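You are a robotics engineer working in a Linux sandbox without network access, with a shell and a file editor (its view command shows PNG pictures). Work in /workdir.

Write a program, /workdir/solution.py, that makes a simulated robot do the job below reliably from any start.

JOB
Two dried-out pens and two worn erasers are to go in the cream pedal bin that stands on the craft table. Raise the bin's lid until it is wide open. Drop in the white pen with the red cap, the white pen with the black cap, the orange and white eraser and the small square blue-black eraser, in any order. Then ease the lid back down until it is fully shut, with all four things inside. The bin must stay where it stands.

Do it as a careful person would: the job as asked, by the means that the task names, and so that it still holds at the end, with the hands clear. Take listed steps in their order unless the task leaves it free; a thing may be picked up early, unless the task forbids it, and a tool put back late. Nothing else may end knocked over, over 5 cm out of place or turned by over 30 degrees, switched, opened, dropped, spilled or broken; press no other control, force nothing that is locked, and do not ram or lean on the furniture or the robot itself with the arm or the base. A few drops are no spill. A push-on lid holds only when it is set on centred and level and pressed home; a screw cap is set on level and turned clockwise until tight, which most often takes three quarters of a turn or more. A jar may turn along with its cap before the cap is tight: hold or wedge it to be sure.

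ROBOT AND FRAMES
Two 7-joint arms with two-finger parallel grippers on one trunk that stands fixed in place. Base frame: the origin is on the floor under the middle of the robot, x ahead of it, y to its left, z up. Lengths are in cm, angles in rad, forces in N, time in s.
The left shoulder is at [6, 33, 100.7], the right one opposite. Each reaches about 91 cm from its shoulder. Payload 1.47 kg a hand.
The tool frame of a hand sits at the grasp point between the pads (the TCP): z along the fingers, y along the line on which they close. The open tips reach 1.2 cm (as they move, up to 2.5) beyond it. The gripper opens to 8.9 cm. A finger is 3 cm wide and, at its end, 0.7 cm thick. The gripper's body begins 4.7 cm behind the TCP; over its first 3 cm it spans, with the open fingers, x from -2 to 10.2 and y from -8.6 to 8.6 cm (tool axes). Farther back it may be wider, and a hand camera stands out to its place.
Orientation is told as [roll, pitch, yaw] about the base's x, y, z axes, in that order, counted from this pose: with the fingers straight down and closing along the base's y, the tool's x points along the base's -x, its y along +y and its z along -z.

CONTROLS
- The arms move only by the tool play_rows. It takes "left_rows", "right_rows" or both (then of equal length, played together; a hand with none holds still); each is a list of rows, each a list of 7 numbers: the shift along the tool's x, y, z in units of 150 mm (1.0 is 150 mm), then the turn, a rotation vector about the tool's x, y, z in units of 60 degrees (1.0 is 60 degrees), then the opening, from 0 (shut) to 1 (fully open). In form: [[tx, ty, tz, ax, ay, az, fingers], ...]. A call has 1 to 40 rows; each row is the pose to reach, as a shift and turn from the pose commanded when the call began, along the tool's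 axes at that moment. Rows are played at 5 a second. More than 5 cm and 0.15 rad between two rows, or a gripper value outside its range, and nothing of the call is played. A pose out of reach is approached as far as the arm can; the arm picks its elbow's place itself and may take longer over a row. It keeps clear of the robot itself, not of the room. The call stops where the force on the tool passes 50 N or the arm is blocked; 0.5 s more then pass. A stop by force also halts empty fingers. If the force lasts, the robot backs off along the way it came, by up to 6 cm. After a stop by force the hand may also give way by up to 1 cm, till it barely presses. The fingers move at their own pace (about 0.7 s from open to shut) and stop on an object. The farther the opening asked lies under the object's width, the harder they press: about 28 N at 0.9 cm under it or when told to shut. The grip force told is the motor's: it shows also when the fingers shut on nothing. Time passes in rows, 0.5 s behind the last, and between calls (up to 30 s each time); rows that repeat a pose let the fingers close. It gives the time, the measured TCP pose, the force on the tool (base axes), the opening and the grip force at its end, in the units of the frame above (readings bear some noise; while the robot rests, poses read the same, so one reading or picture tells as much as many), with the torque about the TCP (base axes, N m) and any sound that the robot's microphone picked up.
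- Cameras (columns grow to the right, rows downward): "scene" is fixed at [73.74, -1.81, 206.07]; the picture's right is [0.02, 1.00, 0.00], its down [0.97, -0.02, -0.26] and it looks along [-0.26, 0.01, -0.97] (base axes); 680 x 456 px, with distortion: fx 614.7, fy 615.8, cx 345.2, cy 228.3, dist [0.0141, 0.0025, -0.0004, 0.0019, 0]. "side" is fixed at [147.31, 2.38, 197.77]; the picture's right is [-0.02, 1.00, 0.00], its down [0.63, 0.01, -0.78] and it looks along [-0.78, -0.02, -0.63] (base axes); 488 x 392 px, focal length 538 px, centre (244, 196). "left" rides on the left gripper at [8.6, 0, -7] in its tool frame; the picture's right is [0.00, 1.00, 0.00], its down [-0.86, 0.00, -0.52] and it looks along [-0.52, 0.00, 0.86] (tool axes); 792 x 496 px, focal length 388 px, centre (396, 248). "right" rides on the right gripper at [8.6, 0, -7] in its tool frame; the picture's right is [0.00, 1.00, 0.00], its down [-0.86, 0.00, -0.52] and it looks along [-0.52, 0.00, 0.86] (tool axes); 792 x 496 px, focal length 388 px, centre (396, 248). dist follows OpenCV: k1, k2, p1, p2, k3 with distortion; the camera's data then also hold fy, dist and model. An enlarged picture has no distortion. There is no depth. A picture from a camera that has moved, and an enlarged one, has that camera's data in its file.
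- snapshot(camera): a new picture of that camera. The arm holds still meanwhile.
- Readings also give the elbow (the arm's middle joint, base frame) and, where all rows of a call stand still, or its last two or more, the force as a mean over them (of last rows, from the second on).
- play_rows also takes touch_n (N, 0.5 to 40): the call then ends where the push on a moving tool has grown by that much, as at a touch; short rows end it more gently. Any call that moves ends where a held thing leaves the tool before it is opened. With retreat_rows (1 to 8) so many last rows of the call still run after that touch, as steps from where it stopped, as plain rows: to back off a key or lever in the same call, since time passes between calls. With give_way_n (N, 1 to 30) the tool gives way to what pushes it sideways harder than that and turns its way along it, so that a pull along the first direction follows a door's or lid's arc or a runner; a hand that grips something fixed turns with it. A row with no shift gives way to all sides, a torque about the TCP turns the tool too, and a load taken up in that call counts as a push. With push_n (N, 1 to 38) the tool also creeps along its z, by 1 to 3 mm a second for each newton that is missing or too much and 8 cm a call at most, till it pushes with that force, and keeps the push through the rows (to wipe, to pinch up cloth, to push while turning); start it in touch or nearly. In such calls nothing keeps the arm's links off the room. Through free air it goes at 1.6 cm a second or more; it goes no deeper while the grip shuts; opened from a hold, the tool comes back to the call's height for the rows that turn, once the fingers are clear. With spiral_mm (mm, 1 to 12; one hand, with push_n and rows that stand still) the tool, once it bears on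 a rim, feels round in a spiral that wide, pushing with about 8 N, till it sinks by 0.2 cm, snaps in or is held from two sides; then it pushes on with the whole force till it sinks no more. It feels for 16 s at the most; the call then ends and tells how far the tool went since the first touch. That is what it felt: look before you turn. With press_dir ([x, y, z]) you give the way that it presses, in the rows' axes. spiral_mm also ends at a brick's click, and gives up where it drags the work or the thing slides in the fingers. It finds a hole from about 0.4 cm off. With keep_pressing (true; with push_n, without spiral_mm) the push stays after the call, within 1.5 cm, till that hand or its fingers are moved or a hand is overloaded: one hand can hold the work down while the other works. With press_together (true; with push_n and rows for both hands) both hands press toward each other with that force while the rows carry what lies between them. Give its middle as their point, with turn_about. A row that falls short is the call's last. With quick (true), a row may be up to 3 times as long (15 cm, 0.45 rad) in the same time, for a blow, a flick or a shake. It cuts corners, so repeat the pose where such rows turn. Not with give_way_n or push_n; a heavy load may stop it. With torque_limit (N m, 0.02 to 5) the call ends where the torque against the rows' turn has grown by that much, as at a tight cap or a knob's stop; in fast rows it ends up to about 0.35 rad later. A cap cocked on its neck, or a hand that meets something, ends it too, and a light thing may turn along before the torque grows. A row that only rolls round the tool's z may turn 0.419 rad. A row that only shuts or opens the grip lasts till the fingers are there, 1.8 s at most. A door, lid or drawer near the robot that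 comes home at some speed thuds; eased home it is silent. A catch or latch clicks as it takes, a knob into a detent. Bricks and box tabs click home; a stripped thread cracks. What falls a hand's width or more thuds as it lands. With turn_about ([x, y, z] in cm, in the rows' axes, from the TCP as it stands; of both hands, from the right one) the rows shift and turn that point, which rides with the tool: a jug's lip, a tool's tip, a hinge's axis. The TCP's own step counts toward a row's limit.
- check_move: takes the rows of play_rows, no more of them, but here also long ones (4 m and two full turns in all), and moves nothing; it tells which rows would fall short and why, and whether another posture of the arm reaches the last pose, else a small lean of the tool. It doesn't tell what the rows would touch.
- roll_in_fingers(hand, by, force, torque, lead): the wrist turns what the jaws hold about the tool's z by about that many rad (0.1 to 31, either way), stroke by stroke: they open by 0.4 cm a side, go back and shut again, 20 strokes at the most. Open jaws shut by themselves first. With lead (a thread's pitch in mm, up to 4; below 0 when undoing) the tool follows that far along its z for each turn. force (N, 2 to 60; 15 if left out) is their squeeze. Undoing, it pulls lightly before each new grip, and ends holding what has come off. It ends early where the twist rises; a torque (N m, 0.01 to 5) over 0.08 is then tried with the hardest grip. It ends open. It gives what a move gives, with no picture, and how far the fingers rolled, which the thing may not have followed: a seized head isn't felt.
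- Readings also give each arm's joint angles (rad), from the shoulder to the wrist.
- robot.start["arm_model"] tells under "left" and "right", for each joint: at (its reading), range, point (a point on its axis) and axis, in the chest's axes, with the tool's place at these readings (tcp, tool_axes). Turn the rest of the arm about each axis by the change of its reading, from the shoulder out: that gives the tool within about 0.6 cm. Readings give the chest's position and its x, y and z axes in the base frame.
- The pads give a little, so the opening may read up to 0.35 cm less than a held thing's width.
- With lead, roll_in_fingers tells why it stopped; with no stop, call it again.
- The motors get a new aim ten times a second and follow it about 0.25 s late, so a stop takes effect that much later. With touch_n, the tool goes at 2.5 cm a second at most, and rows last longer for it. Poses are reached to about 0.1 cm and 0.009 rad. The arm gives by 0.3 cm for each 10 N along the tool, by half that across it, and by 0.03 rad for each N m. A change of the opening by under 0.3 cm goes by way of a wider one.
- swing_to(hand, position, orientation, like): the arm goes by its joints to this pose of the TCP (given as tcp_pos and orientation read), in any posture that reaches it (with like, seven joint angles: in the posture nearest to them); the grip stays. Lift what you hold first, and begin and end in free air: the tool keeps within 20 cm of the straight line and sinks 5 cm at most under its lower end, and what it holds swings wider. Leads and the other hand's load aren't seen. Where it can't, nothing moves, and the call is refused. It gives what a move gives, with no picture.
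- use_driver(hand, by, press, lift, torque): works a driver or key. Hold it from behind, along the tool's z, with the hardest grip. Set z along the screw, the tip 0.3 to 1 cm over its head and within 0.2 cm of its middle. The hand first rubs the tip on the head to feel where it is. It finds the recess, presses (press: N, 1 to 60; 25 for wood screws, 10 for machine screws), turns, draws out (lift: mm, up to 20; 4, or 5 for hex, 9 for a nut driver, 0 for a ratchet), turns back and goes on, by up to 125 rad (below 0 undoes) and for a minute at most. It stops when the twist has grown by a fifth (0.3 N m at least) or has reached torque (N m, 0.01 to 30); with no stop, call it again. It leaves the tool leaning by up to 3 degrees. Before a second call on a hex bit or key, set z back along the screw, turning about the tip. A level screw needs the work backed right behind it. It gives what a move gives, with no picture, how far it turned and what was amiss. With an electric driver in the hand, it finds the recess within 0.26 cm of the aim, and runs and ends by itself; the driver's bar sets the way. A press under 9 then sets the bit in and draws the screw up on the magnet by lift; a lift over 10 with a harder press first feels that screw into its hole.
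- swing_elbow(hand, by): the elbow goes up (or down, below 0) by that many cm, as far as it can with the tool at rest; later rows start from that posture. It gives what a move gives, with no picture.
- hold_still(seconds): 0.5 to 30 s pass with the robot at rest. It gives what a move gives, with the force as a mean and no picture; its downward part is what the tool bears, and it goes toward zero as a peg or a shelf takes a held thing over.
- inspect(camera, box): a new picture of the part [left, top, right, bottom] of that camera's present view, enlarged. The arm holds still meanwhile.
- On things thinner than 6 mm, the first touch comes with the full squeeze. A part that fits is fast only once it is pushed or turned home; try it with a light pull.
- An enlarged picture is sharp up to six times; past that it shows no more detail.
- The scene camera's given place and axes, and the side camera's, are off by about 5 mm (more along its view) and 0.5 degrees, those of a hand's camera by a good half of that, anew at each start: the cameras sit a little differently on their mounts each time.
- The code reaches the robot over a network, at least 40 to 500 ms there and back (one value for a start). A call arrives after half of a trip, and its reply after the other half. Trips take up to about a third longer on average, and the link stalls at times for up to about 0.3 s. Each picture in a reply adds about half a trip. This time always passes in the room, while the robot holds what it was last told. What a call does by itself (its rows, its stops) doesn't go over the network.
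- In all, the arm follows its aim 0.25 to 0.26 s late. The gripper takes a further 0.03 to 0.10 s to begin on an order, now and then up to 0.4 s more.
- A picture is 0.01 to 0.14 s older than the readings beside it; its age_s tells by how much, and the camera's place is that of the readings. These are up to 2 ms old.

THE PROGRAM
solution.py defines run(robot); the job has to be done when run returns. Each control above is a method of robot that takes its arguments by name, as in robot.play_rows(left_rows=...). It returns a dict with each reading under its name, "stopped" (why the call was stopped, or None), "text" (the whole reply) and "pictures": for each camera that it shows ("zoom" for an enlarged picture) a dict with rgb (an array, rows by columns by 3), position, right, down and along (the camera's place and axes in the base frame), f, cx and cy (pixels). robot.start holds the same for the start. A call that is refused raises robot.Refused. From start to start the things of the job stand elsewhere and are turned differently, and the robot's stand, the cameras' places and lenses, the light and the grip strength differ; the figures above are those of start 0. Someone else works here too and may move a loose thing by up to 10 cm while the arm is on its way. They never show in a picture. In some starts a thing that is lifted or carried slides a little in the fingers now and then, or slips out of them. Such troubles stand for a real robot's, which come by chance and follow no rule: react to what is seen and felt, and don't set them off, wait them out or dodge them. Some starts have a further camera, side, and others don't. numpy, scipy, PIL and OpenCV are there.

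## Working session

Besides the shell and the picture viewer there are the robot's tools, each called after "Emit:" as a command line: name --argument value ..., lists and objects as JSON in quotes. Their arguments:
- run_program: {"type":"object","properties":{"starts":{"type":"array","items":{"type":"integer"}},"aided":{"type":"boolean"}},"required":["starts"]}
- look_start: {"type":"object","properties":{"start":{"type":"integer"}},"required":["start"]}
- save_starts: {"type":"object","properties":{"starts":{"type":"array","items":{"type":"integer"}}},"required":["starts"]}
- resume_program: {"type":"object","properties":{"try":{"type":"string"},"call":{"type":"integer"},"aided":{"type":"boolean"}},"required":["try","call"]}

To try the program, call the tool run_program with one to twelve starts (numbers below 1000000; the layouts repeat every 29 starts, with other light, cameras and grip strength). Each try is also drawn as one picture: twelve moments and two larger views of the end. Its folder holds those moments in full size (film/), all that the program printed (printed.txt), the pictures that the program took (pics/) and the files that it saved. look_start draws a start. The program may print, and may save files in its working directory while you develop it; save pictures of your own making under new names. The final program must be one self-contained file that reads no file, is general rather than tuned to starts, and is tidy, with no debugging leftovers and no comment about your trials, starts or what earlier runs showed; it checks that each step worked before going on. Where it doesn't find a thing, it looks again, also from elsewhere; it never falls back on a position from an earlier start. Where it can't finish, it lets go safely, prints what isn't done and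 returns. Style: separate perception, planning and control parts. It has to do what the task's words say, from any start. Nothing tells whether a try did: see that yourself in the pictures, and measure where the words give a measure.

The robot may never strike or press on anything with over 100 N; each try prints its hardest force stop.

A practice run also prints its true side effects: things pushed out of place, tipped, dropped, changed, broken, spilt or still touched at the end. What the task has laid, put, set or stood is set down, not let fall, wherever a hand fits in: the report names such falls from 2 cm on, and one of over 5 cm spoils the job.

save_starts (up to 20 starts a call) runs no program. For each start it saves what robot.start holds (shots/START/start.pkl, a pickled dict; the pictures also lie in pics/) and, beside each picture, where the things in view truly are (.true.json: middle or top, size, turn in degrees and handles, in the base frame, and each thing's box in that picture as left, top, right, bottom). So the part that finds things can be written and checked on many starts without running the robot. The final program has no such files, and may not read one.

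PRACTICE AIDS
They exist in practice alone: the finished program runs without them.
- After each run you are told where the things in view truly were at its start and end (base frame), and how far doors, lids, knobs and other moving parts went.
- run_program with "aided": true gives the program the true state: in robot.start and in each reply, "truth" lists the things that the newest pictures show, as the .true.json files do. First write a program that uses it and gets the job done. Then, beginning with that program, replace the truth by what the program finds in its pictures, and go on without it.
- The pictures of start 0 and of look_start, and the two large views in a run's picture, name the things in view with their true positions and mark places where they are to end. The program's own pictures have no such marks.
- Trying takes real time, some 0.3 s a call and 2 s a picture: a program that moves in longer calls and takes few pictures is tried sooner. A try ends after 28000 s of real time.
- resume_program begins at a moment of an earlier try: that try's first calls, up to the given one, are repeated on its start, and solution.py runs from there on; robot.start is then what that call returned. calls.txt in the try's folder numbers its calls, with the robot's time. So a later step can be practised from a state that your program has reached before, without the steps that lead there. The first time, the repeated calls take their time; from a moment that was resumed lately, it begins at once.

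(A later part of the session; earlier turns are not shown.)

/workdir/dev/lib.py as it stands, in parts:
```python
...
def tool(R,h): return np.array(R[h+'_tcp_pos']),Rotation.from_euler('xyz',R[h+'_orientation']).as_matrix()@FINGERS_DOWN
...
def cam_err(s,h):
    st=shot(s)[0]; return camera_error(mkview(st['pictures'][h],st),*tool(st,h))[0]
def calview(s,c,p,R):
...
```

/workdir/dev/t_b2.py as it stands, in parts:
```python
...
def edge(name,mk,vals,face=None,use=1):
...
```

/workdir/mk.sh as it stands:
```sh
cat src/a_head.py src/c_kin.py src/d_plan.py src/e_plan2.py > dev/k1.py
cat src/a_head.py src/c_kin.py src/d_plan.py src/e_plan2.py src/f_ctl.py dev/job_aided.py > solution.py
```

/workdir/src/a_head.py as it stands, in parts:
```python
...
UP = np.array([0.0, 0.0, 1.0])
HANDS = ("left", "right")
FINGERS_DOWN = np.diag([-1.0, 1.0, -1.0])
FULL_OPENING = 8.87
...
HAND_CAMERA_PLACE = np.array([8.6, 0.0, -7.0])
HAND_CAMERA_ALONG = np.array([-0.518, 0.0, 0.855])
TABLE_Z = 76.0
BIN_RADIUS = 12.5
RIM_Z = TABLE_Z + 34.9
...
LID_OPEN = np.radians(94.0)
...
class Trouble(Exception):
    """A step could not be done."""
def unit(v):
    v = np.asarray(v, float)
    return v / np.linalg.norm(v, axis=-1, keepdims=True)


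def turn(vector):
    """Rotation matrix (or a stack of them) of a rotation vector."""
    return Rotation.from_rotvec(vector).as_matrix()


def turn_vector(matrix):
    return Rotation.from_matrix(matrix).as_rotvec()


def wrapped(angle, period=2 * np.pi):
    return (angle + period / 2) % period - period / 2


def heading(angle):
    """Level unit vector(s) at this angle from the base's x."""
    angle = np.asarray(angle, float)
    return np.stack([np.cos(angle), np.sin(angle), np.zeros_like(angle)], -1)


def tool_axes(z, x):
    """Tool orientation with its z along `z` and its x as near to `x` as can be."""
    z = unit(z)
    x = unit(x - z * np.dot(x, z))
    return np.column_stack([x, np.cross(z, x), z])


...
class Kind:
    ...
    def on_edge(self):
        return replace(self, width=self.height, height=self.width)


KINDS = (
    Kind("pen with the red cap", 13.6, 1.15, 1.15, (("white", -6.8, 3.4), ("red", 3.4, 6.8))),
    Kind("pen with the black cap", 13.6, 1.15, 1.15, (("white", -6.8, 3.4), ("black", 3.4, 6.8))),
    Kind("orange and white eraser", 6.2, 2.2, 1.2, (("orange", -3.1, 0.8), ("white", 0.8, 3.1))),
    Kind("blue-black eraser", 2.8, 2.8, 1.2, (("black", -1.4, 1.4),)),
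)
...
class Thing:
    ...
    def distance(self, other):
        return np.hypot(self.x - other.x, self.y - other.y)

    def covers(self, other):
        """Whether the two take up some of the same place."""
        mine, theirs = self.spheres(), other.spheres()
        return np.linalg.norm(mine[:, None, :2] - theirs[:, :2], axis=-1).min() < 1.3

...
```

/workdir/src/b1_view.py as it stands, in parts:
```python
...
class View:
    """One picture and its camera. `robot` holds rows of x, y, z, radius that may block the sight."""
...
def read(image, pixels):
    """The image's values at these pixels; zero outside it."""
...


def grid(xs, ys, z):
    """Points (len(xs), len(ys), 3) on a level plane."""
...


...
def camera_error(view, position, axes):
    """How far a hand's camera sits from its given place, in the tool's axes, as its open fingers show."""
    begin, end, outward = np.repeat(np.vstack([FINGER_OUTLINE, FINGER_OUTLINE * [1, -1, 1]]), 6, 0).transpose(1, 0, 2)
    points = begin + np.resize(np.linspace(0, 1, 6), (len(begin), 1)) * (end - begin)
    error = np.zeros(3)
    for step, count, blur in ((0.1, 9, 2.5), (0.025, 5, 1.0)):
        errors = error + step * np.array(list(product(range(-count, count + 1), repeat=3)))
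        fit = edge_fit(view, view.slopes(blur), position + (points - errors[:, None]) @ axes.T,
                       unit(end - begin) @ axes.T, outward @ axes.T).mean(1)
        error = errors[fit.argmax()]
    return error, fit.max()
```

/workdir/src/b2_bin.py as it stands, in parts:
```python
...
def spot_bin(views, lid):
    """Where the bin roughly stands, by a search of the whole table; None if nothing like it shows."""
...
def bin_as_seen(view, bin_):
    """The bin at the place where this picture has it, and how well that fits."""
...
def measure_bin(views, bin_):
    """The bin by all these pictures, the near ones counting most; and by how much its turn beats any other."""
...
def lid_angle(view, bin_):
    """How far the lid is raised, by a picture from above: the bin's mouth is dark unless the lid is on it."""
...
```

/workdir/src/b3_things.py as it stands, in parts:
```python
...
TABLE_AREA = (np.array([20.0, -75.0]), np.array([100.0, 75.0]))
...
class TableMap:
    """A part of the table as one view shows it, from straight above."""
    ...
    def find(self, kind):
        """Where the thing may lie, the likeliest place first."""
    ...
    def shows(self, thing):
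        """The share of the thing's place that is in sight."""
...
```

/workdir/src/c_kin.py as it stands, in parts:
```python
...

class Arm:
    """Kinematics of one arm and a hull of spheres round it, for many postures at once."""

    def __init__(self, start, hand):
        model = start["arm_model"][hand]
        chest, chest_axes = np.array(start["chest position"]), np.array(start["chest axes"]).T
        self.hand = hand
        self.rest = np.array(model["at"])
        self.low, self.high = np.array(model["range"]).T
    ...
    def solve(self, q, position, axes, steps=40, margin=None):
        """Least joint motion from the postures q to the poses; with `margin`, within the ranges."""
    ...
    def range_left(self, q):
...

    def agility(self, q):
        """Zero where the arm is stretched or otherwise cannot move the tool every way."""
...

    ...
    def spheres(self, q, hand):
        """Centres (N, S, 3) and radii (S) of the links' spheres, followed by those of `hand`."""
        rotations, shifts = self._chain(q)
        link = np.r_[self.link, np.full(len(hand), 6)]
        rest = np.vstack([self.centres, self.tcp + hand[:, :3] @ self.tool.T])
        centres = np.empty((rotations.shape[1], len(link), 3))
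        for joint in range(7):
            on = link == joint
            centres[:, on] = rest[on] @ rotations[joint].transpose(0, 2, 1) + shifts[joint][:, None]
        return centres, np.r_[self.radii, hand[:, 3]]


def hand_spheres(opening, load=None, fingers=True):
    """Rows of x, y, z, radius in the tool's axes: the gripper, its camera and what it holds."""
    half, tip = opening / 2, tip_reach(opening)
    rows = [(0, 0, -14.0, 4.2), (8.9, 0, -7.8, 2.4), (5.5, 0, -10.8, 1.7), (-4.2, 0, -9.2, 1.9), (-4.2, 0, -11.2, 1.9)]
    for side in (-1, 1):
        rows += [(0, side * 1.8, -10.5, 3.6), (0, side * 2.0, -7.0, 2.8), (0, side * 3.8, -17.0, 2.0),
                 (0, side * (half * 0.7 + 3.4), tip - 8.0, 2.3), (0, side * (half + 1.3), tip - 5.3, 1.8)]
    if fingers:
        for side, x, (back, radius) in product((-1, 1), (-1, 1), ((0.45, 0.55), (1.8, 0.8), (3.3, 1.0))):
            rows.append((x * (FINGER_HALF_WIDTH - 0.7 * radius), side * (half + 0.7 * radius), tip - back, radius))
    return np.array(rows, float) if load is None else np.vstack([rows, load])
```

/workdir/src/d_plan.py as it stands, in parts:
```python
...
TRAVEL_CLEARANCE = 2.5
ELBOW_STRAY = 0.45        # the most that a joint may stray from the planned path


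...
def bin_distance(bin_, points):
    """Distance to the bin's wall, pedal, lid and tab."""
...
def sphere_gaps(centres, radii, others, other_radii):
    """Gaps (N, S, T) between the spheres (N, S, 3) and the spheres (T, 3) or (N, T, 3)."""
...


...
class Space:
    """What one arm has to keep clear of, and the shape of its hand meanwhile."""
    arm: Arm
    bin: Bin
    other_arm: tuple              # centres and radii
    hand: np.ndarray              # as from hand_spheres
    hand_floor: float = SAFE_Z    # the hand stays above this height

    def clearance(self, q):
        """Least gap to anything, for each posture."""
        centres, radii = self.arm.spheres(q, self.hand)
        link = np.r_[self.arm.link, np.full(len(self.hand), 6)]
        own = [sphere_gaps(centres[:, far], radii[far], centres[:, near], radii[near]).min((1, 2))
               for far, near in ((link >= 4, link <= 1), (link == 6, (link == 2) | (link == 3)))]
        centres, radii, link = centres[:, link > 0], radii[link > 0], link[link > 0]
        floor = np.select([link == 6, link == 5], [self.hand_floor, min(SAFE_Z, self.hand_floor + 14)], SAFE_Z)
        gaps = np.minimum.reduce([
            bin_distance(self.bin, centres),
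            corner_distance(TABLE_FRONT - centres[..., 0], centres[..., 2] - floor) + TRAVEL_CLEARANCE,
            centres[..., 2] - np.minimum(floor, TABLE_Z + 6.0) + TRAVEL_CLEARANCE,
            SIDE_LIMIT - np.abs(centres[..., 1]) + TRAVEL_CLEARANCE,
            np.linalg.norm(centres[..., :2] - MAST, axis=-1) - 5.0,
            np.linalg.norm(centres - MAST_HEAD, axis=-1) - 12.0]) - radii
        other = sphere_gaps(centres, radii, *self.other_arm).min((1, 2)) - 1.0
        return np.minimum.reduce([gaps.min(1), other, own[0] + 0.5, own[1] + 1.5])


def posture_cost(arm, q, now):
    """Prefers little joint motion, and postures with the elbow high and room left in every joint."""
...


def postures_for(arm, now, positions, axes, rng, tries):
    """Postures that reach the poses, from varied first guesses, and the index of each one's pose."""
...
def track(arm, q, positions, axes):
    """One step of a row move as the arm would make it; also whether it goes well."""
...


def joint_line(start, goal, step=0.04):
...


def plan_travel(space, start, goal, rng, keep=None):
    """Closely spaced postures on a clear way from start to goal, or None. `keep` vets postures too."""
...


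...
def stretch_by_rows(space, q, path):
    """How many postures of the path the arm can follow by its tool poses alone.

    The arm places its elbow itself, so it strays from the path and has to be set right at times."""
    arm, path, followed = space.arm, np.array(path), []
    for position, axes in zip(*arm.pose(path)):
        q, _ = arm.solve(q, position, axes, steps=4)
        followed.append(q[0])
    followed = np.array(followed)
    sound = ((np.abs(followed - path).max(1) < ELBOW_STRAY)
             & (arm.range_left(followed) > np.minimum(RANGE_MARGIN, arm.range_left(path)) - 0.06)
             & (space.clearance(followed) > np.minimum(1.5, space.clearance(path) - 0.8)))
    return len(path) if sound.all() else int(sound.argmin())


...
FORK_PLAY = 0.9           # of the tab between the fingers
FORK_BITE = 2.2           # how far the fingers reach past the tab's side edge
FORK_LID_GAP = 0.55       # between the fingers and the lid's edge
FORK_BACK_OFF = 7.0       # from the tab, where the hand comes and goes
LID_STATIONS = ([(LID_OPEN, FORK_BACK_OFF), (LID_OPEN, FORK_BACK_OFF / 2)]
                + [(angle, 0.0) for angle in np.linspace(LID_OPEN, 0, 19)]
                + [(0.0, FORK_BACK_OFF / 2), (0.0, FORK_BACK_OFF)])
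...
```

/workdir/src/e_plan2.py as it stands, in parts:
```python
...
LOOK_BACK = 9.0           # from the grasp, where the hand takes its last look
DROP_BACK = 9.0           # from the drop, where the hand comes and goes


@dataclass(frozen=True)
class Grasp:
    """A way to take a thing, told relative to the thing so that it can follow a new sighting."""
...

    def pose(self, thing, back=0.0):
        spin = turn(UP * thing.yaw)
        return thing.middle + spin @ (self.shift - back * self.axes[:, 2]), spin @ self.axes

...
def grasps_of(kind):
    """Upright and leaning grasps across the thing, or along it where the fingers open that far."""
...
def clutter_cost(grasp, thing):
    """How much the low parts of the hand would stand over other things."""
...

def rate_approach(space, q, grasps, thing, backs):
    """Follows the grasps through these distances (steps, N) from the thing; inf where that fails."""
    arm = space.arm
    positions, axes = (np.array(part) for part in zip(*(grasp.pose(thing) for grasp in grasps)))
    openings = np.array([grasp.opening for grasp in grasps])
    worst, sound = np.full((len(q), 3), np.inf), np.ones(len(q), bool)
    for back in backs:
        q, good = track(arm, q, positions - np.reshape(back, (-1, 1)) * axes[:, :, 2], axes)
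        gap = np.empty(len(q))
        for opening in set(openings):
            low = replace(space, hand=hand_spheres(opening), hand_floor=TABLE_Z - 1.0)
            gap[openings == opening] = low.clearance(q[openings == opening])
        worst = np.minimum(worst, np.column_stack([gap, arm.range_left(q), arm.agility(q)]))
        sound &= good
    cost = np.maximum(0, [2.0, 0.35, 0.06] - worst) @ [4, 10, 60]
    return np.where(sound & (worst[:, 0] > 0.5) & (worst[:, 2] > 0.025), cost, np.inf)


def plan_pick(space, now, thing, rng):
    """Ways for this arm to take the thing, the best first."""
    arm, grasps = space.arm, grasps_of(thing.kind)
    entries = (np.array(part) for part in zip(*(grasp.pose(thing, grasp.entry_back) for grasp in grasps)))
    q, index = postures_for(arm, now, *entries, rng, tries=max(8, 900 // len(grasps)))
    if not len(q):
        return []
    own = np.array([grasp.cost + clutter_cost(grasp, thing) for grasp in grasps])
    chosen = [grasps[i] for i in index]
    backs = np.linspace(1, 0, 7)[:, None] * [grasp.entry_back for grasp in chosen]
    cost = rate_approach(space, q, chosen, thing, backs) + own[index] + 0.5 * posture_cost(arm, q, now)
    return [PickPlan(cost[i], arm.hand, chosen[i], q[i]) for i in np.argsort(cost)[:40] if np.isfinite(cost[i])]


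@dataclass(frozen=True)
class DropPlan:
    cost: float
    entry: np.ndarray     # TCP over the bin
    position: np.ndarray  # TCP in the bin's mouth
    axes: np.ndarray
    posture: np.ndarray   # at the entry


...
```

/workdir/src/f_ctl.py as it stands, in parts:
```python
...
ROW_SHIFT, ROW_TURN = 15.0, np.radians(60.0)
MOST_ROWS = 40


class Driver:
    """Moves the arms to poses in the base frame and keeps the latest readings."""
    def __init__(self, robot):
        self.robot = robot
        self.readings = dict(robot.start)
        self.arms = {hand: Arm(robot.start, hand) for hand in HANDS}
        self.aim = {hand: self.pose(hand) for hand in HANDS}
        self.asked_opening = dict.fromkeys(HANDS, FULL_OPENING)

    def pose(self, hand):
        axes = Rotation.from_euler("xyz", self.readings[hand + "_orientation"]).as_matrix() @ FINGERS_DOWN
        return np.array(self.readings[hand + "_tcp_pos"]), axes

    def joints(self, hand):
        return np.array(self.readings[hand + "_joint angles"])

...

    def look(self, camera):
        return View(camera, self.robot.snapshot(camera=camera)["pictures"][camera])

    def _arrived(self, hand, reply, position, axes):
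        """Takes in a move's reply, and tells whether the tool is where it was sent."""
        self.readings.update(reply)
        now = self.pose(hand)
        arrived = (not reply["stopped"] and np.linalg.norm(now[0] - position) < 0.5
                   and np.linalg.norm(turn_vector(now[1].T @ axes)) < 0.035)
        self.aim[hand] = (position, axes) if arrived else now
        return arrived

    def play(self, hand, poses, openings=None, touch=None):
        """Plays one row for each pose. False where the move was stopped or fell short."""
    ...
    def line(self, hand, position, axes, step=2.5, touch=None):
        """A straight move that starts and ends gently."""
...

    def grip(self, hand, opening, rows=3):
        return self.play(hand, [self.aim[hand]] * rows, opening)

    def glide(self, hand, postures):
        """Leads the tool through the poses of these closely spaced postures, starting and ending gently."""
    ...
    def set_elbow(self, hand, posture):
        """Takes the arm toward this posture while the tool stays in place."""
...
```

View /workdir/view/cl.png

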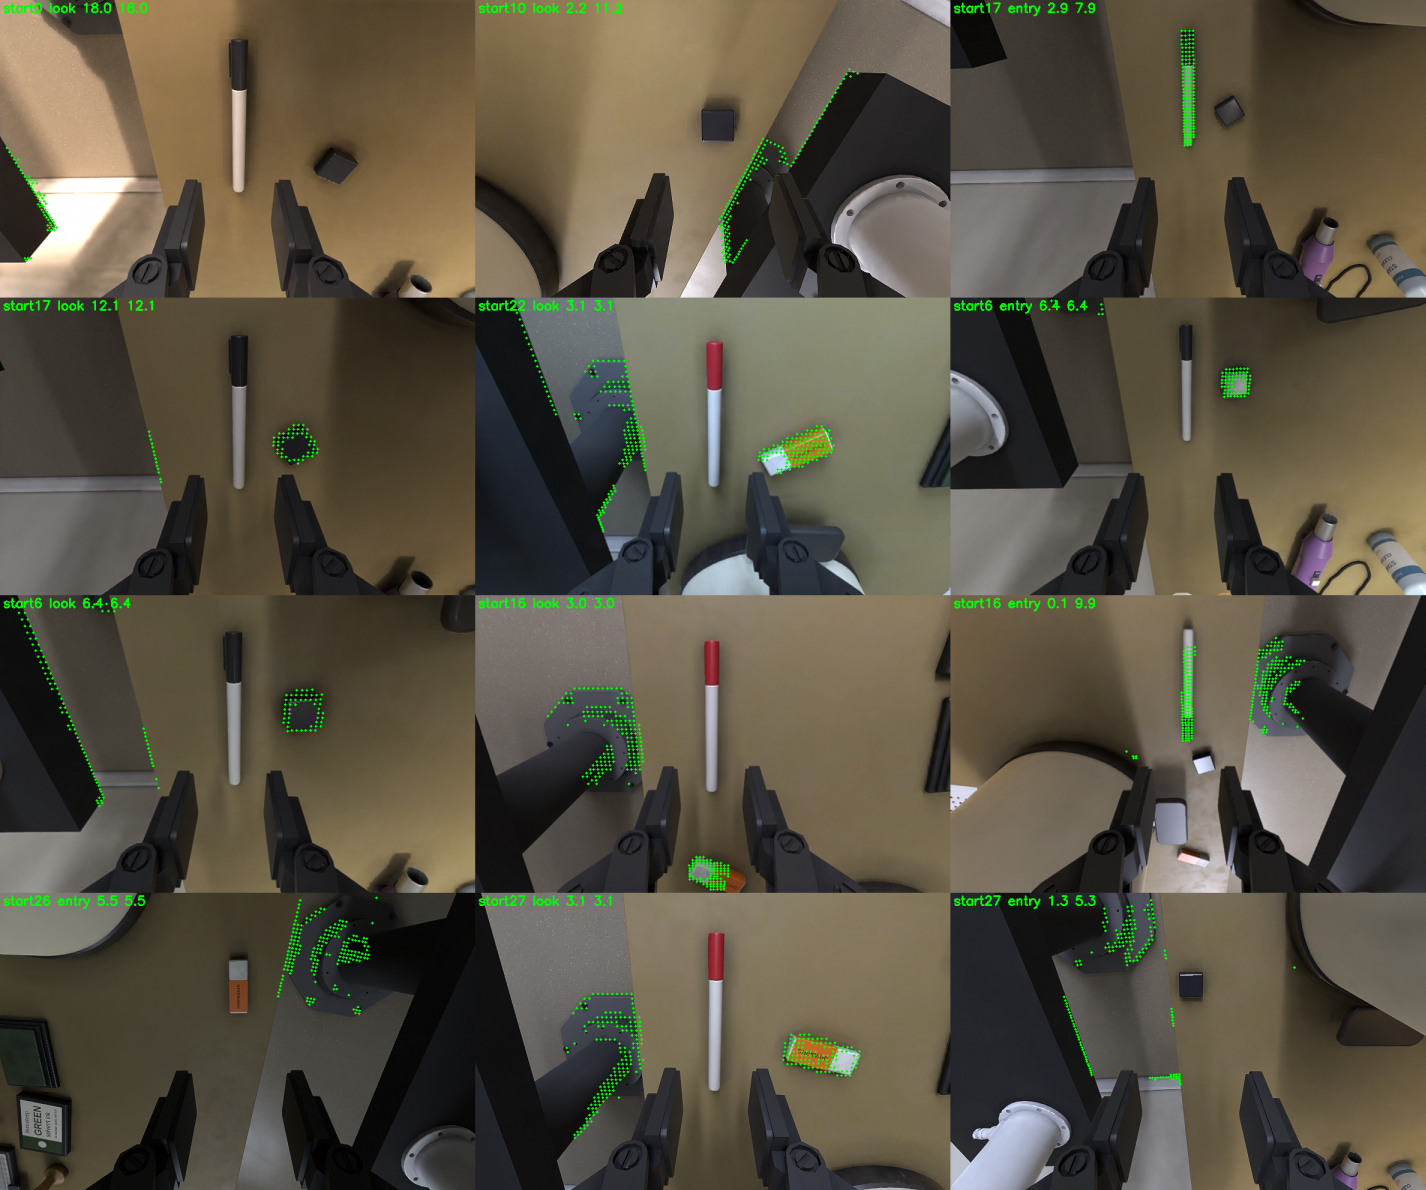

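```bash
cd /workdir && cat >> src/b3_things.py <<'EOF'


def area_round(point):
    return np.maximum(point[:2] - 28.0, TABLE_AREA[0]), point[:2] + 28.0


LIKELY, SURE, PLAIN = 0.35, 0.5, 0.7      # scores: worth a look, good enough to grip, beyond doubt


class Sightings:
    """Where the things that are still out may lie; newer pictures overrule older ones."""

    def __init__(self):
        self.shapes = set(KINDS)
        self.things, self.refuted = [], []
        self.last_places = {}

    def take_in(self, table):
        """Forgets what the map shows to be gone, and adds and gives what it shows."""
        found = []
        for thing in sorted((thing for shape in self.shapes for thing in table.find(shape)), key=lambda t: -t.score):
            if thing.score > LIKELY and not any(better.covers(thing) for better in found):
                found.append(thing)
        self.things = found + [thing for thing in self.things if table.shows(thing) < 0.9]
        self.last_places.update({thing.kind.name: thing.middle for thing in found[::-1] if self._is_sure(thing)})
        return found

    def _is_sure(self, thing):
        doubted = any(old.kind.name == thing.kind.name and old.distance(thing) < 2.5 for old in self.refuted)
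        return thing.score > (PLAIN if doubted else SURE)

    def of(self, kind):
        return sorted((thing for thing in self.things if thing.kind.name == kind.name), key=lambda t: -t.score)

    def sure(self, kind):
        return next(filter(self._is_sure, self.of(kind)), None)

    def likely(self, kind):
        """The best sighting near the place where the thing is last known to have been."""
        place = self.last_places.get(kind.name, np.inf)
        return next((thing for thing in self.of(kind) if np.linalg.norm(thing.middle - place) < 15.0), None)

    def confirm(self, thing, table):
        """The thing as a close look shows it, which may be elsewhere by now; or None."""
        needed = SURE if thing.score > SURE else LIKELY
        seen = next((new for new in self.take_in(table) if new.kind.name == thing.kind.name
                     and new.score > (needed if new.distance(thing) < 2.5 else SURE)), None)
        self.things = [old for old in self.things if old is not thing]
        if seen is None:
            self.refuted.append(thing)
            return None
        self.things = [seen] + [old for old in self.things if old.kind.name != thing.kind.name]
        return replace(seen, yaw=thing.yaw + wrapped(seen.yaw - thing.yaw, seen.kind.symmetry))

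    def note_gone(self, kind):
        self.things = [thing for thing in self.things if thing.kind.name != kind.name]
        self.shapes = {shape for shape in self.shapes if shape.name != kind.name}

    def note_fall(self, kind, place):
        """The thing has left the fingers over this place, and may have landed on its edge."""
        self.note_gone(kind)
        self.shapes |= {kind, kind.on_edge()}
        self.last_places[kind.name] = np.array([*place[:2], TABLE_Z])
EOF
python - <<'EOF'
def sub(path, old, new, count=1):
    s=open(path).read(); assert s.count(old)>=1, (path, old); open(path,'w').write(s.replace(old,new,count))
# kinematics
sub('src/c_kin.py','''        return centres, np.r_[self.radii, hand[:, 3]]
''','''        return centres, np.r_[self.radii, hand[:, 3]]

    def hull(self, q, opening):
        """Rows of x, y, z, radius round the arm and its hand in one posture."""
        centres, radii = self.spheres(q, hand_spheres(opening))
        return np.column_stack([centres[0], radii])

    def apart(self, q, other):
        """How far the links lie apart at the most, in these postures and the others."""
        one, two = (self.spheres(postures, NO_SPHERES)[0] for postures in (q, other))
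        return np.linalg.norm(one - two, axis=-1).max(1)

    def turned_out(self, angles):
        """The rest posture, turned outward at the shoulder by each of these angles."""
        return self.rest + np.outer(angles, np.sign(self.axes[0, 2] * self.points[0, 1]) * np.eye(7)[0])
''')
sub('src/c_kin.py','''class Arm:''','''NO_SPHERES = np.zeros((0, 4))


class Arm:''')
sub('src/d_plan.py',"ELBOW_STRAY = 0.45        # the most that a joint may stray from the planned path\n","")
sub('src/d_plan.py',"    other_arm: tuple              # centres and radii\n","    other_arm: np.ndarray         # as from Arm.hull\n")
sub('src/d_plan.py',"other = sphere_gaps(centres, radii, *self.other_arm).min((1, 2)) - 1.0","other = sphere_gaps(centres, radii, self.other_arm[:, :3], self.other_arm[:, 3]).min((1, 2), initial=np.inf) - 1.0")
sub('src/d_plan.py',"sound = ((np.abs(followed - path).max(1) < ELBOW_STRAY)\n","sound = ((arm.apart(followed, path) < 7.0) & (np.abs(followed - path).max(1) < 0.8)\n")
sub('src/d_plan.py',"FORK_LID_GAP = 0.55       #","FORK_LID_GAP = 0.7        #")
sub('src/d_plan.py',"FORK_BITE = 2.2 ","FORK_SPARE = 1.5          # more opening while the fingers come and go\nFORK_BITE = 2.2 ")
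open('src/d_plan.py','a').write('''

def lid_way_is_clear(space, q, plan, raising):
    """Whether the arm can follow the plan from the posture that it has really come to."""
    arm, hand = space.arm, hand_spheres(3.0, fingers=False)
    for angle, back in LID_STATIONS[::-1] if raising else LID_STATIONS:
        q, reached = arm.solve(q, *plan.pose(space.bin, angle, back), steps=6)
        gap = replace(space, bin=replace(space.bin, lid=angle), hand=hand).clearance(q)
        if not (reached & (gap > 0.0) & (arm.range_left(q) > 0.04)).all():
            return False
    return True
''')
s=open('src/e_plan2.py').read()
a=s.index('@dataclass(frozen=True)\nclass PickPlan')
s=s[:a]+'''def rate_approach(space, q, grasps, thing, backs):
    """Follows the grasps through these distances (steps, N) from the thing; inf where that fails."""
    arm = space.arm
    positions, axes = (np.array(part) for part in zip(*(grasp.pose(thing) for grasp in grasps)))
    openings = np.array([grasp.opening for grasp in grasps])
    worst, sound = np.full((len(q), 3), np.inf), np.ones(len(q), bool)
    for back in backs:
        q, good = track(arm, q, positions - np.reshape(back, (-1, 1)) * axes[:, :, 2], axes)
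        gap = np.empty(len(q))
        for opening in set(openings):
            low = replace(space, hand=hand_spheres(opening), hand_floor=TABLE_Z - 1.0)
            gap[openings == opening] = low.clearance(q[openings == opening])
        worst = np.minimum(worst, np.column_stack([gap, arm.range_left(q), arm.agility(q)]))
        sound &= good
    cost = np.maximum(0, [2.0, 0.35, 0.06] - worst) @ [4, 10, 60]
    return np.where(sound & (worst[:, 0] > 0.5) & (worst[:, 2] > 0.025), cost, np.inf)


def grasp_still_fits(space, q, grasp, planned, seen, back):
    """Whether a grasp that was planned for one sighting does for a newer one, from `back` on down."""
    return (seen.kind == planned.kind and seen.distance(planned) < 3.0 and abs(seen.yaw - planned.yaw) < 0.35
            and clutter_cost(grasp, seen) < clutter_cost(grasp, planned) + 5.0
            and np.isfinite(rate_approach(space, q[None], [grasp], seen, np.linspace(back, 0, 7))).all())


@dataclass(frozen=True)
class DropPlan:
    cost: float
    entry: np.ndarray     # TCP over the bin
    position: np.ndarray  # TCP in the bin's mouth
    axes: np.ndarray
    posture: np.ndarray   # at the entry


def plan_drop(space, now, load, rng):
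    """Ways for this arm to hold its load well inside the bin's mouth, the best first."""
    count, arm, bin_ = 700, space.arm, space.bin
    toward = np.arctan2(*(bin_.foot - arm.points[0])[1::-1]) + rng.normal(0, 0.7, count)
    lean = rng.uniform(0, 1.25, count)
    axes = (turn(heading(toward - np.pi / 2) * lean[:, None]) @ FINGERS_DOWN
            @ turn(UP * rng.uniform(-np.pi, np.pi, (count, 1))))
    height = rng.uniform(-7, 0, count) + 6 * np.maximum(0, lean - 0.6)
    middles = bin_.foot + UP * (RIM_Z - TABLE_Z + height[:, None]) + heading(bin_.yaw) * rng.uniform(0, 2.5, (count, 1))
    positions = middles - axes @ load[:, :3].mean(0)
    entries = positions + DROP_BACK * unit(UP - axes[:, :, 2])
    side_by_side = np.flatnonzero(np.abs(axes[:, 2, 1]) < 0.5)     # else the load may stay on the lower finger
    q, index = postures_for(arm, now, entries[side_by_side], axes[side_by_side], rng, tries=3)
    if not len(q):
        return []
    index, at_entry, worst, sound = side_by_side[index], q, np.full((len(q), 3), np.inf), np.ones(len(q), bool)
    for share in np.linspace(0, 1, 4):
        q, good = track(arm, q, entries[index] + share * (positions - entries)[index], axes[index])
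        worst = np.minimum(worst, np.column_stack([space.clearance(q), arm.range_left(q), arm.agility(q)]))
        sound &= good
    cost = (0.6 * posture_cost(arm, at_entry, now) + 0.15 * (height[index] + 7) + lean[index] ** 2
            + np.maximum(0, [3.0, 0.3, 0.05] - worst) @ [1.5, 10, 60])
    cost[~sound | (worst[:, 0] < 1.2) | (worst[:, 2] < 0.025)] = np.inf
    return [DropPlan(cost[i], entries[index[i]], positions[index[i]], axes[index[i]], at_entry[i])
            for i in np.argsort(cost)[:4] if np.isfinite(cost[i])]


@dataclass(frozen=True)
class PickPlan:
    cost: float
    hand: str
    grasp: Grasp
    posture: np.ndarray   # at the entry, over the thing
    drops: list


def plan_pick(space, now, thing, tried, rng):
    """Ways for this arm to take the thing and bring it into the bin. It shuns the tool axes in `tried`."""
    arm, grasps = space.arm, grasps_of(thing.kind)
    entries, axes = (np.array(part) for part in zip(*(grasp.pose(thing, grasp.entry_back) for grasp in grasps)))
    q, index = postures_for(arm, now, entries, axes, rng, tries=max(8, 900 // len(grasps)))
    if not len(q):
        return []
    own = np.array([grasp.cost + clutter_cost(grasp, thing) for grasp in grasps])
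    own += sum(3.0 * (np.linalg.norm(turn_vector(axes @ old.T), axis=1) < 0.3) for old in tried)
    chosen = [grasps[i] for i in index]
    backs = np.linspace(1, 0, 7)[:, None] * [grasp.entry_back for grasp in chosen]
    cost = rate_approach(space, q, chosen, thing, backs) + own[index] + 0.5 * posture_cost(arm, q, now)
    order = np.argsort(cost)[:np.isfinite(cost).sum()]
    plans = []
    for i in order[np.sort(np.unique(index[order], return_index=True)[1])[:6]]:
        load = chosen[i].load(thing)
        drops = plan_drop(replace(space, hand=hand_spheres(chosen[i].opening, load)), q[i], load, rng)
        if drops:
            plans.append(PickPlan(cost[i] + drops[0].cost, arm.hand, chosen[i], q[i], drops))
        if len(plans) == 2:
            break
    return plans


def over_table(arm, start, goal):
    """A test for postures on the way between these two: the hand swings out neither back nor aside."""
    ends = arm.pose([start, goal])[0]

    def test(q):
        tcp = arm.pose(q)[0]
        return (tcp[:, 0] > ends[:, 0].min() - 2.0) & (np.abs(tcp[:, 1]) < np.abs(ends[:, 1]).max() + 12.0)
    return test


# ---- Looking and parking ---------------------------------------------------------------

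@dataclass(frozen=True)
class LookPlan:
    cost: float
    hand: str
    posture: np.ndarray


def plan_look(space, now, target, distance, around, rng):
    """Postures in which the hand's camera faces the target past its fingers, steeply if it can.

    `around` is the direction from the target in which the camera should stand."""
    count, arm = 300, space.arm
    off, steep = rng.normal(0, 0.9, count), rng.uniform(0.6, 1.5, count)
    sights = -heading(around + off) * np.cos(steep)[:, None] - UP * np.sin(steep)[:, None]
    places = target - sights * distance * rng.uniform(0.85, 1.15, (count, 1))
    in_tool = tool_axes(turn([0, 0.12, 0]) @ HAND_CAMERA_ALONG, np.array([1.0, 0, 0]))
    axes = np.array([tool_axes(sight, rng.normal(size=3)) @ in_tool.T for sight in sights])
    q, index = postures_for(arm, now, places - axes @ HAND_CAMERA_PLACE, axes, rng, tries=2)
    if not len(q):
        return []
    on_line = places[index, None] + np.linspace(0.15, 0.9, 6)[:, None] * (target - places[index])[:, None]
    unseen = sphere_gaps(on_line, np.full(6, 3.0), *arm.spheres(q, NO_SPHERES)).min((1, 2)) < 0
    unseen |= bin_distance(space.bin, on_line).min(1) < 0.3
    cost = 0.5 * posture_cost(arm, q, now) + 1.5 * off[index] ** 2 + 10 * np.maximum(0, 1.2 - steep[index]) ** 2
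    cost[unseen | (space.clearance(q) < 4.0) | (arm.agility(q) < 0.06)] = np.inf
    return [LookPlan(cost[i], arm.hand, q[i]) for i in np.argsort(cost)[:4] if np.isfinite(cost[i])]


def survey_places(bin_, near):
    """Places to look at, round the bin and farther out on the table, those nearest to `near` first."""
    places = np.vstack([bin_.foot + 21.0 * ROUND[::8], grid([45.0, 72.0], [-46.0, 46.0], TABLE_Z).reshape(-1, 3)])
    return list(places[np.argsort(np.linalg.norm(places - near, axis=1))])


def parking_posture(arm, bin_):
    """The rest posture, turned outward till it is well clear of the open lid."""
    postures = arm.turned_out([0.35, 0.6, 0.85])
    gaps = Space(arm, replace(bin_, lid=LID_OPEN), NO_SPHERES, hand_spheres(FULL_OPENING)).clearance(postures)
    return postures[int(np.minimum(gaps, 5.0).argmax())]
'''
s=s.replace('''    def pose(self, thing, back=0.0):''','''    def holds(self, kind, opening):
        """Whether the fingers stand as far apart as they do on this thing, flat or on its edge."""
        return min(kind.width, kind.height) - 0.5 < opening < max(self.width, kind.height) + 0.6

    def pose(self, thing, back=0.0):''')
open('src/e_plan2.py','w').write(s)

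sub('src/f_ctl.py','''        self.asked_opening = dict.fromkeys(HANDS, FULL_OPENING)
''','''        self.asked_opening = dict.fromkeys(HANDS, FULL_OPENING)
        self.thuds = 0
        pictures = robot.start["pictures"]
        self.fixed_cameras = [camera for camera in ("side", "scene") if camera in pictures]
        self.camera_errors = {hand: camera_error(View(pictures[hand], NO_SPHERES), *self.pose(hand)) for hand in HANDS}
        self.first_views = [self._view(camera, pictures[camera]) for camera in (*self.fixed_cameras, *HANDS)]
''')
sub('src/f_ctl.py','''    def look(self, camera):
        return View(camera, self.robot.snapshot(camera=camera)["pictures"][camera])
''','''    def hull(self, hand):
        return self.arms[hand].hull(self.joints(hand), self.opening(hand))

    def _view(self, camera, picture):
        view = View(picture, np.vstack([self.hull(hand) for hand in HANDS]))
        if camera in HANDS:
            view.position += self.pose(camera)[1] @ self.camera_errors[camera]
        return view

    def look(self, camera):
        return self._view(camera, self.robot.snapshot(camera=camera)["pictures"][camera])
''')
sub('src/f_ctl.py','''        self.readings.update(reply)
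''','''        self.readings.update(reply)
        self.thuds += "thud" in reply["text"]
''')
sub('src/f_ctl.py',"def grip(self, hand, opening, rows=3):","def grip(self, hand, opening, rows=2):")
sub('src/b1_view.py',"    return error, fit.max()","    return error if fit.max() > 0.3 else np.zeros(3)")
sub('dev/lib.py',"*tool(st,h))[0]","*tool(st,h))")
EOF
cat > src/g_job.py <<'EOF'


def other_hand(hand):
    return HANDS[1 - HANDS.index(hand)]


class Pilot:
    """Takes one arm at a time from place to place by clear ways, while the other is parked."""

    def __init__(self, driver, bin_):
        self.driver, self.bin = driver, bin_
        self.loads = dict.fromkeys(HANDS)
        self.rng = np.random.default_rng(0)

    def space(self, hand):
        driver = self.driver
        return Space(driver.arms[hand], self.bin, driver.hull(other_hand(hand)),
                     hand_spheres(driver.opening(hand), self.loads[hand]))

    def plans(self, planner, *arguments):
        """The planner's best plans for either arm."""
        plans = []
        for hand in HANDS:
            other = self.driver.arms[other_hand(hand)]
            space = replace(self.space(hand), other_arm=other.hull(parking_posture(other, self.bin), FULL_OPENING))
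            plans += planner(space, self.driver.joints(hand), *arguments, self.rng)[:3]
        return sorted(plans, key=lambda plan: plan.cost)[:4]

    def has_lost_load(self, hand):
        return self.loads[hand] is not None and self.driver.opening(hand) < EMPTY_GRIP

    def travel(self, hand, goal, keep=None):
        """Takes the arm to this posture. False where there is no way, or the move was stopped."""
        driver = self.driver
        for _ in range(4):
            space = self.space(hand)
            path = plan_travel(space, driver.joints(hand), goal, self.rng, keep)
            if path is None:
                return False
            while path:
                count = stretch_by_rows(space, driver.joints(hand), path)
                if not count:
                    break
                arrived = driver.glide(hand, path[:count])
                if arrived:
                    driver.set_elbow(hand, path[count - 1])
                if driver.readings["stopped"] or self.has_lost_load(hand):
                    return False
                if not arrived:
                    break
                path = path[count:]
            if not path and space.arm.apart(driver.joints(hand), goal) < 4.5:
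                return True
        return False

    def park(self, *hands):
        for hand in hands:
            arm = self.driver.arms[hand]
            goal = parking_posture(arm, self.bin)
            parked = arm.apart(self.driver.joints(hand), goal) < 4.5 or self.travel(hand, goal)
            if not (parked or self.travel(hand, arm.turned_out([0.6])[0]) or self.travel(hand, goal)):
                raise Trouble(f"the {hand} arm finds no way aside")

    def reach(self, plan, opening=None):
        """Takes the plan's arm to its posture. The fingers close before the way, and open after it."""
        driver, hand = self.driver, plan.hand
        self.park(other_hand(hand))
        if opening is not None and opening < driver.opening(hand):
            driver.grip(hand, opening)
        if not self.travel(hand, plan.posture):
            return False
        return opening is None or opening == driver.asked_opening[hand] or driver.grip(hand, opening)

    def look_at(self, target, distance, around):
        """A hand's view of the target, or None."""
        plan = next(filter(self.reach, self.plans(plan_look, target, distance, around)), None)
        return plan and self.driver.look(plan.hand)

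    def look_from_afar(self):
        self.park(*HANDS)
        return [self.driver.look(camera) for camera in self.driver.fixed_cameras]


def find_bin(driver):
    """The shut bin, and the views that show it. Where the first ones don't, the arms make way for more."""
    views = driver.first_views
    for angle in (0.4, 0.8, None):
        bin_ = spot_bin(views, 0.0)
        if bin_:
            return measure_bin(views, bin_)[0], views
        if angle is None:
            raise Trouble("the bin was not found")
        for hand in HANDS:
            driver.glide(hand, joint_line(driver.joints(hand), driver.arms[hand].turned_out([angle])[0]))
        views = [driver.look(camera) for camera in (*driver.fixed_cameras, *HANDS)]


class LidWork:
    """Measures how the bin stands, and raises and shuts its lid by the tab."""

    def __init__(self, pilot):
        self.pilot, self.driver = pilot, pilot.driver
        self.as_left = None   # the bin as the scene camera had it after the lid was last moved

    def measure(self, views):
        """Adds close looks to these views till they leave no doubt where the tab is."""
        pilot, views, looked_toward, lead = self.pilot, list(views), [], 0.0
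        for side in (-0.8, 0.8, 0.0, -1.6, 1.6, np.pi):
            bin_ = pilot.bin
            target = bin_.hinge + (bin_.axes @ [6.0, 0.0, 8.0] if bin_.lid else bin_.axes @ [21.0, 0.0, 5.0])
            view = pilot.look_at(target, 38.0 if bin_.lid else 28.0, bin_.yaw + side)
            if view:
                views.append(view)
                looked_toward.append(bin_.yaw)
                pilot.bin, lead = measure_bin(views, bin_)
            if lead > 0.8 and (np.abs(wrapped(np.array(looked_toward) - pilot.bin.yaw)) < 0.3).sum() >= 2:
                return
        if lead < 0.2:
            raise Trouble("the lid's tab was not found")

    def measure_anew(self):
        pilot = self.pilot
        views = pilot.look_from_afar()
        pilot.bin = measure_bin(views, spot_bin(views, pilot.bin.lid) or pilot.bin)[0]
        self.measure(views)

    def has_moved(self):
        self.pilot.park(*HANDS)
        now = bin_as_seen(self.driver.look("scene"), self.pilot.bin)[0]
        return np.linalg.norm(now.foot - self.as_left.foot) > 0.6

    def set_to(self, goal):
        """Raises or shuts the lid, till a picture from above shows that it is there."""
        pilot = self.pilot
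        for attempt in range(4):
            if attempt or (self.as_left and self.has_moved()):
                self.measure_anew()
            self._guide(goal)
            pilot.park(*HANDS)
            view = self.driver.look("scene")
            angle = lid_angle(view, pilot.bin)
            pilot.bin = replace(pilot.bin, lid=LID_OPEN if angle else 0.0)
            self.as_left = bin_as_seen(view, pilot.bin)[0]
            if abs(angle - goal) < 0.25:
                return
        raise Trouble("the lid could not be " + ("raised" if goal else "shut"))

    def _guide(self, goal):
        """Sets the fingers round the tab and leads it along its arc; back again where it meets something."""
        pilot, driver, raising = self.pilot, self.driver, goal > 0
        angle = begin = LID_OPEN - goal
        plan = next((plan for plan in pilot.plans(plan_lid, raising)
                     if pilot.reach(plan, plan.opening(begin) + FORK_SPARE)
                     and lid_way_is_clear(pilot.space(plan.hand), driver.joints(plan.hand), plan, raising)), None)
        if plan is None:
            return
        if driver.line(plan.hand, *plan.pose(pilot.bin, begin), touch=4):
            driver.grip(plan.hand, plan.opening(begin))
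            angle = self._follow_arc(plan, begin, goal)
            if abs(angle - goal) > 0.05:
                angle = self._follow_arc(plan, angle, begin)
            driver.grip(plan.hand, plan.opening(angle) + FORK_SPARE)
        driver.line(plan.hand, *plan.pose(pilot.bin, angle, FORK_BACK_OFF), touch=8)
        pilot.bin = replace(pilot.bin, lid=LID_OPEN if angle > np.pi / 2 - 0.05 else 0.0)

    def _follow_arc(self, plan, begin, end):
        """Gives the angle that the fingers have come to. They start and end slowly, so the lid doesn't bang."""
        driver, bin_ = self.driver, self.pilot.bin
        angles = begin + (end - begin) * (1 - np.cos(np.linspace(0, np.pi, MOST_ROWS + 1)[1:])) / 2
        poses, openings = [plan.pose(bin_, angle) for angle in angles], [plan.opening(angle) for angle in angles]
        for first in range(0, len(poses), 5):
            if not driver.play(plan.hand, poses[first:first + 5], openings[first:first + 5], touch=12):
                return angles[np.argmin([np.linalg.norm(position - driver.pose(plan.hand)[0]) for position, _ in poses])]
        return end


class Collector:
    """Finds the things on the table and drops them into the open bin."""

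    def __init__(self, pilot):
        self.pilot, self.driver = pilot, pilot.driver
        self.sightings = Sightings()
        for view in self.driver.first_views:
            self.sightings.take_in(TableMap(view, replace(pilot.bin, lid=0.0)))

    def put_in(self, kind):
        """Tries till the thing is in the bin. False where it can't be found or taken."""
        pilot, tried, fell_over_bin = self.pilot, [], False
        for _ in range(8):
            thing = self._locate(kind) or (None if fell_over_bin else self.sightings.likely(kind))
            if thing is None:
                break
            fell_over_bin = False
            plans = pilot.plans(plan_pick, thing, tried)
            plan = next((plan for plan in plans if pilot.reach(plan, plan.grasp.opening)), None)
            if plan is None:
                continue
            tried.append(plan.grasp.pose(thing)[1])
            thing = self._grip(plan, thing)
            if thing is None:
                continue
            if self._carry(plan, thing):
                self.sightings.note_gone(kind)
                return True
            place = self.sightings.last_places[kind.name]
            fell_over_bin = np.linalg.norm(place - pilot.bin.foot) < BIN_RADIUS + 2.0
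        else:
            return False
        return fell_over_bin

    def _locate(self, kind):
        """A sure sighting of the thing. Where there is none, it looks from afar and then with the hands."""
        pilot, sightings = self.pilot, self.sightings
        if not sightings.sure(kind):
            for view in pilot.look_from_afar():
                sightings.take_in(TableMap(view, pilot.bin))
        last_place = sightings.last_places.get(kind.name, pilot.bin.foot)
        places = [last_place, *(thing.middle for thing in sightings.of(kind)[:3]), *survey_places(pilot.bin, last_place)]
        for place in places:
            outward = place - pilot.bin.foot
            if not sightings.sure(kind) and np.linalg.norm(outward) > BIN_RADIUS:
                view = pilot.look_at(place, 36.0, np.arctan2(outward[1], outward[0]))
                if view:
                    sightings.take_in(TableMap(view, pilot.bin, area_round(place)))
        return sightings.sure(kind)

    def _grip(self, plan, planned):
        """Goes down from the entry, looks twice on the way and grips. Gives the thing as gripped, or None."""
        pilot, driver, hand, grasp, thing = self.pilot, self.driver, plan.hand, plan.grasp, planned
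        for here, onward in ((grasp.entry_back, LOOK_BACK), (LOOK_BACK, FEEL_BACK)):
            seen = self.sightings.confirm(thing, TableMap(driver.look(hand), pilot.bin, area_round(thing.middle)))
            if not (seen and grasp_still_fits(pilot.space(hand), driver.joints(hand), grasp, planned, seen, here)):
                break
            thing = seen
            if not driver.line(hand, *grasp.pose(thing, onward)):
                break
        else:
            driver.line(hand, *grasp.pose(thing), touch=6)
            if np.linalg.norm(driver.pose(hand)[0] - grasp.pose(thing)[0]) < 0.5:
                driver.grip(hand, 0.0, rows=3)
                if grasp.holds(thing.kind, driver.opening(hand)):
                    return thing
                driver.grip(hand, grasp.opening)
            self.sightings.forget(thing.kind)
        driver.line(hand, *grasp.pose(thing, grasp.entry_back))
        return None

    def _carry(self, plan, thing):
        """Lifts the thing and drops it in the bin's mouth. True where it was heard to land there."""
        pilot, driver, hand, grasp = self.pilot, self.driver, plan.hand, plan.grasp
        pilot.loads[hand] = grasp.load(thing)
        driver.line(hand, *grasp.pose(thing, grasp.entry_back))
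        if pilot.has_lost_load(hand):
            self._note_fall(hand, thing)
            driver.line(hand, *grasp.pose(thing, grasp.entry_back))
            return False
        lifted = driver.joints(hand)
        for careful, drop in product((True, False), plan.drops):
            keep = over_table(driver.arms[hand], lifted, drop.posture) if careful else None
            if pilot.travel(hand, drop.posture, keep):
                thuds = driver.thuds
                inside = driver.line(hand, drop.position, drop.axes, touch=6)
                if inside or pilot.has_lost_load(hand):
                    driver.grip(hand, grasp.opening, rows=5)
                    self._note_fall(hand, thing)
                driver.line(hand, drop.entry, drop.axes)
                if pilot.loads[hand] is None:
                    return inside and driver.thuds > thuds
            if pilot.has_lost_load(hand):
                self._note_fall(hand, thing)
                return False
        self._put_back(plan, thing, lifted)
        return False

    def _note_fall(self, hand, thing):
        self.pilot.loads[hand] = None
        self.sightings.note_fall(thing.kind, self.driver.pose(hand)[0])

    def _put_back(self, plan, thing, lifted):
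        """Sets the thing down where it lay."""
        driver, hand, grasp = self.driver, plan.hand, plan.grasp
        if not self.pilot.travel(hand, lifted) and not self.pilot.has_lost_load(hand):
            raise Trouble(f"there is no way on or back with the {thing.kind.name}")
        if not self.pilot.has_lost_load(hand):
            driver.line(hand, *grasp.pose(thing), touch=4)
            driver.grip(hand, grasp.opening)
            driver.line(hand, *grasp.pose(thing, grasp.entry_back))
        self._note_fall(hand, thing)


def run(robot):
    driver, left_out, shut = Driver(robot), list(KINDS), True
    try:
        bin_, views = find_bin(driver)
        pilot = Pilot(driver, bin_)
        lid = LidWork(pilot)
        lid.measure(views)
        collector = Collector(pilot)
        shut = False
        lid.set_to(LID_OPEN)
        for kind in KINDS * 2:
            if kind in left_out and collector.put_in(kind):
                left_out.remove(kind)
        lid.set_to(0.0)
        shut = True
    except (Trouble, robot.Refused) as trouble:
        print(f"Stopped: {trouble}.")
    for kind in left_out:
        print(f"Not done: the {kind.name} is not in the bin.")
    if not shut:
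        print("Not done: the lid is not known to be shut.")
    if shut and not left_out:
        print("Done: all four things are in the bin and its lid is shut.")
EOF
python - <<'EOF'
def sub(path, old, new, count=1):
    s=open(path).read(); assert s.count(old)>=1, (path, old); open(path,'w').write(s.replace(old,new,count))
sub('/workdir/src/f_ctl.py',"MOST_ROWS = 40\n","MOST_ROWS = 40\nEMPTY_GRIP = 0.6          # fingers that shut farther than this hold nothing\n")
sub('/workdir/src/e_plan2.py',"DROP_BACK = 9.0 ","FEEL_BACK = 6.0           # from the grasp, where the hand begins to feel its way\nDROP_BACK = 9.0 ")
sub('/workdir/src/b3_things.py','''    def note_gone(self, kind):
        self.things = [thing for thing in self.things if thing.kind.name != kind.name]
''','''    def forget(self, kind):
        self.things = [thing for thing in self.things if thing.kind.name != kind.name]

    def note_gone(self, kind):
        self.forget(kind)
''')
sub('/workdir/src/b3_things.py','''        self.things = [seen] + [old for old in self.things if old.kind.name != thing.kind.name]
''','''        self.forget(thing.kind)
        self.things.append(seen)
''')
EOF
```

```text
(no output)
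```

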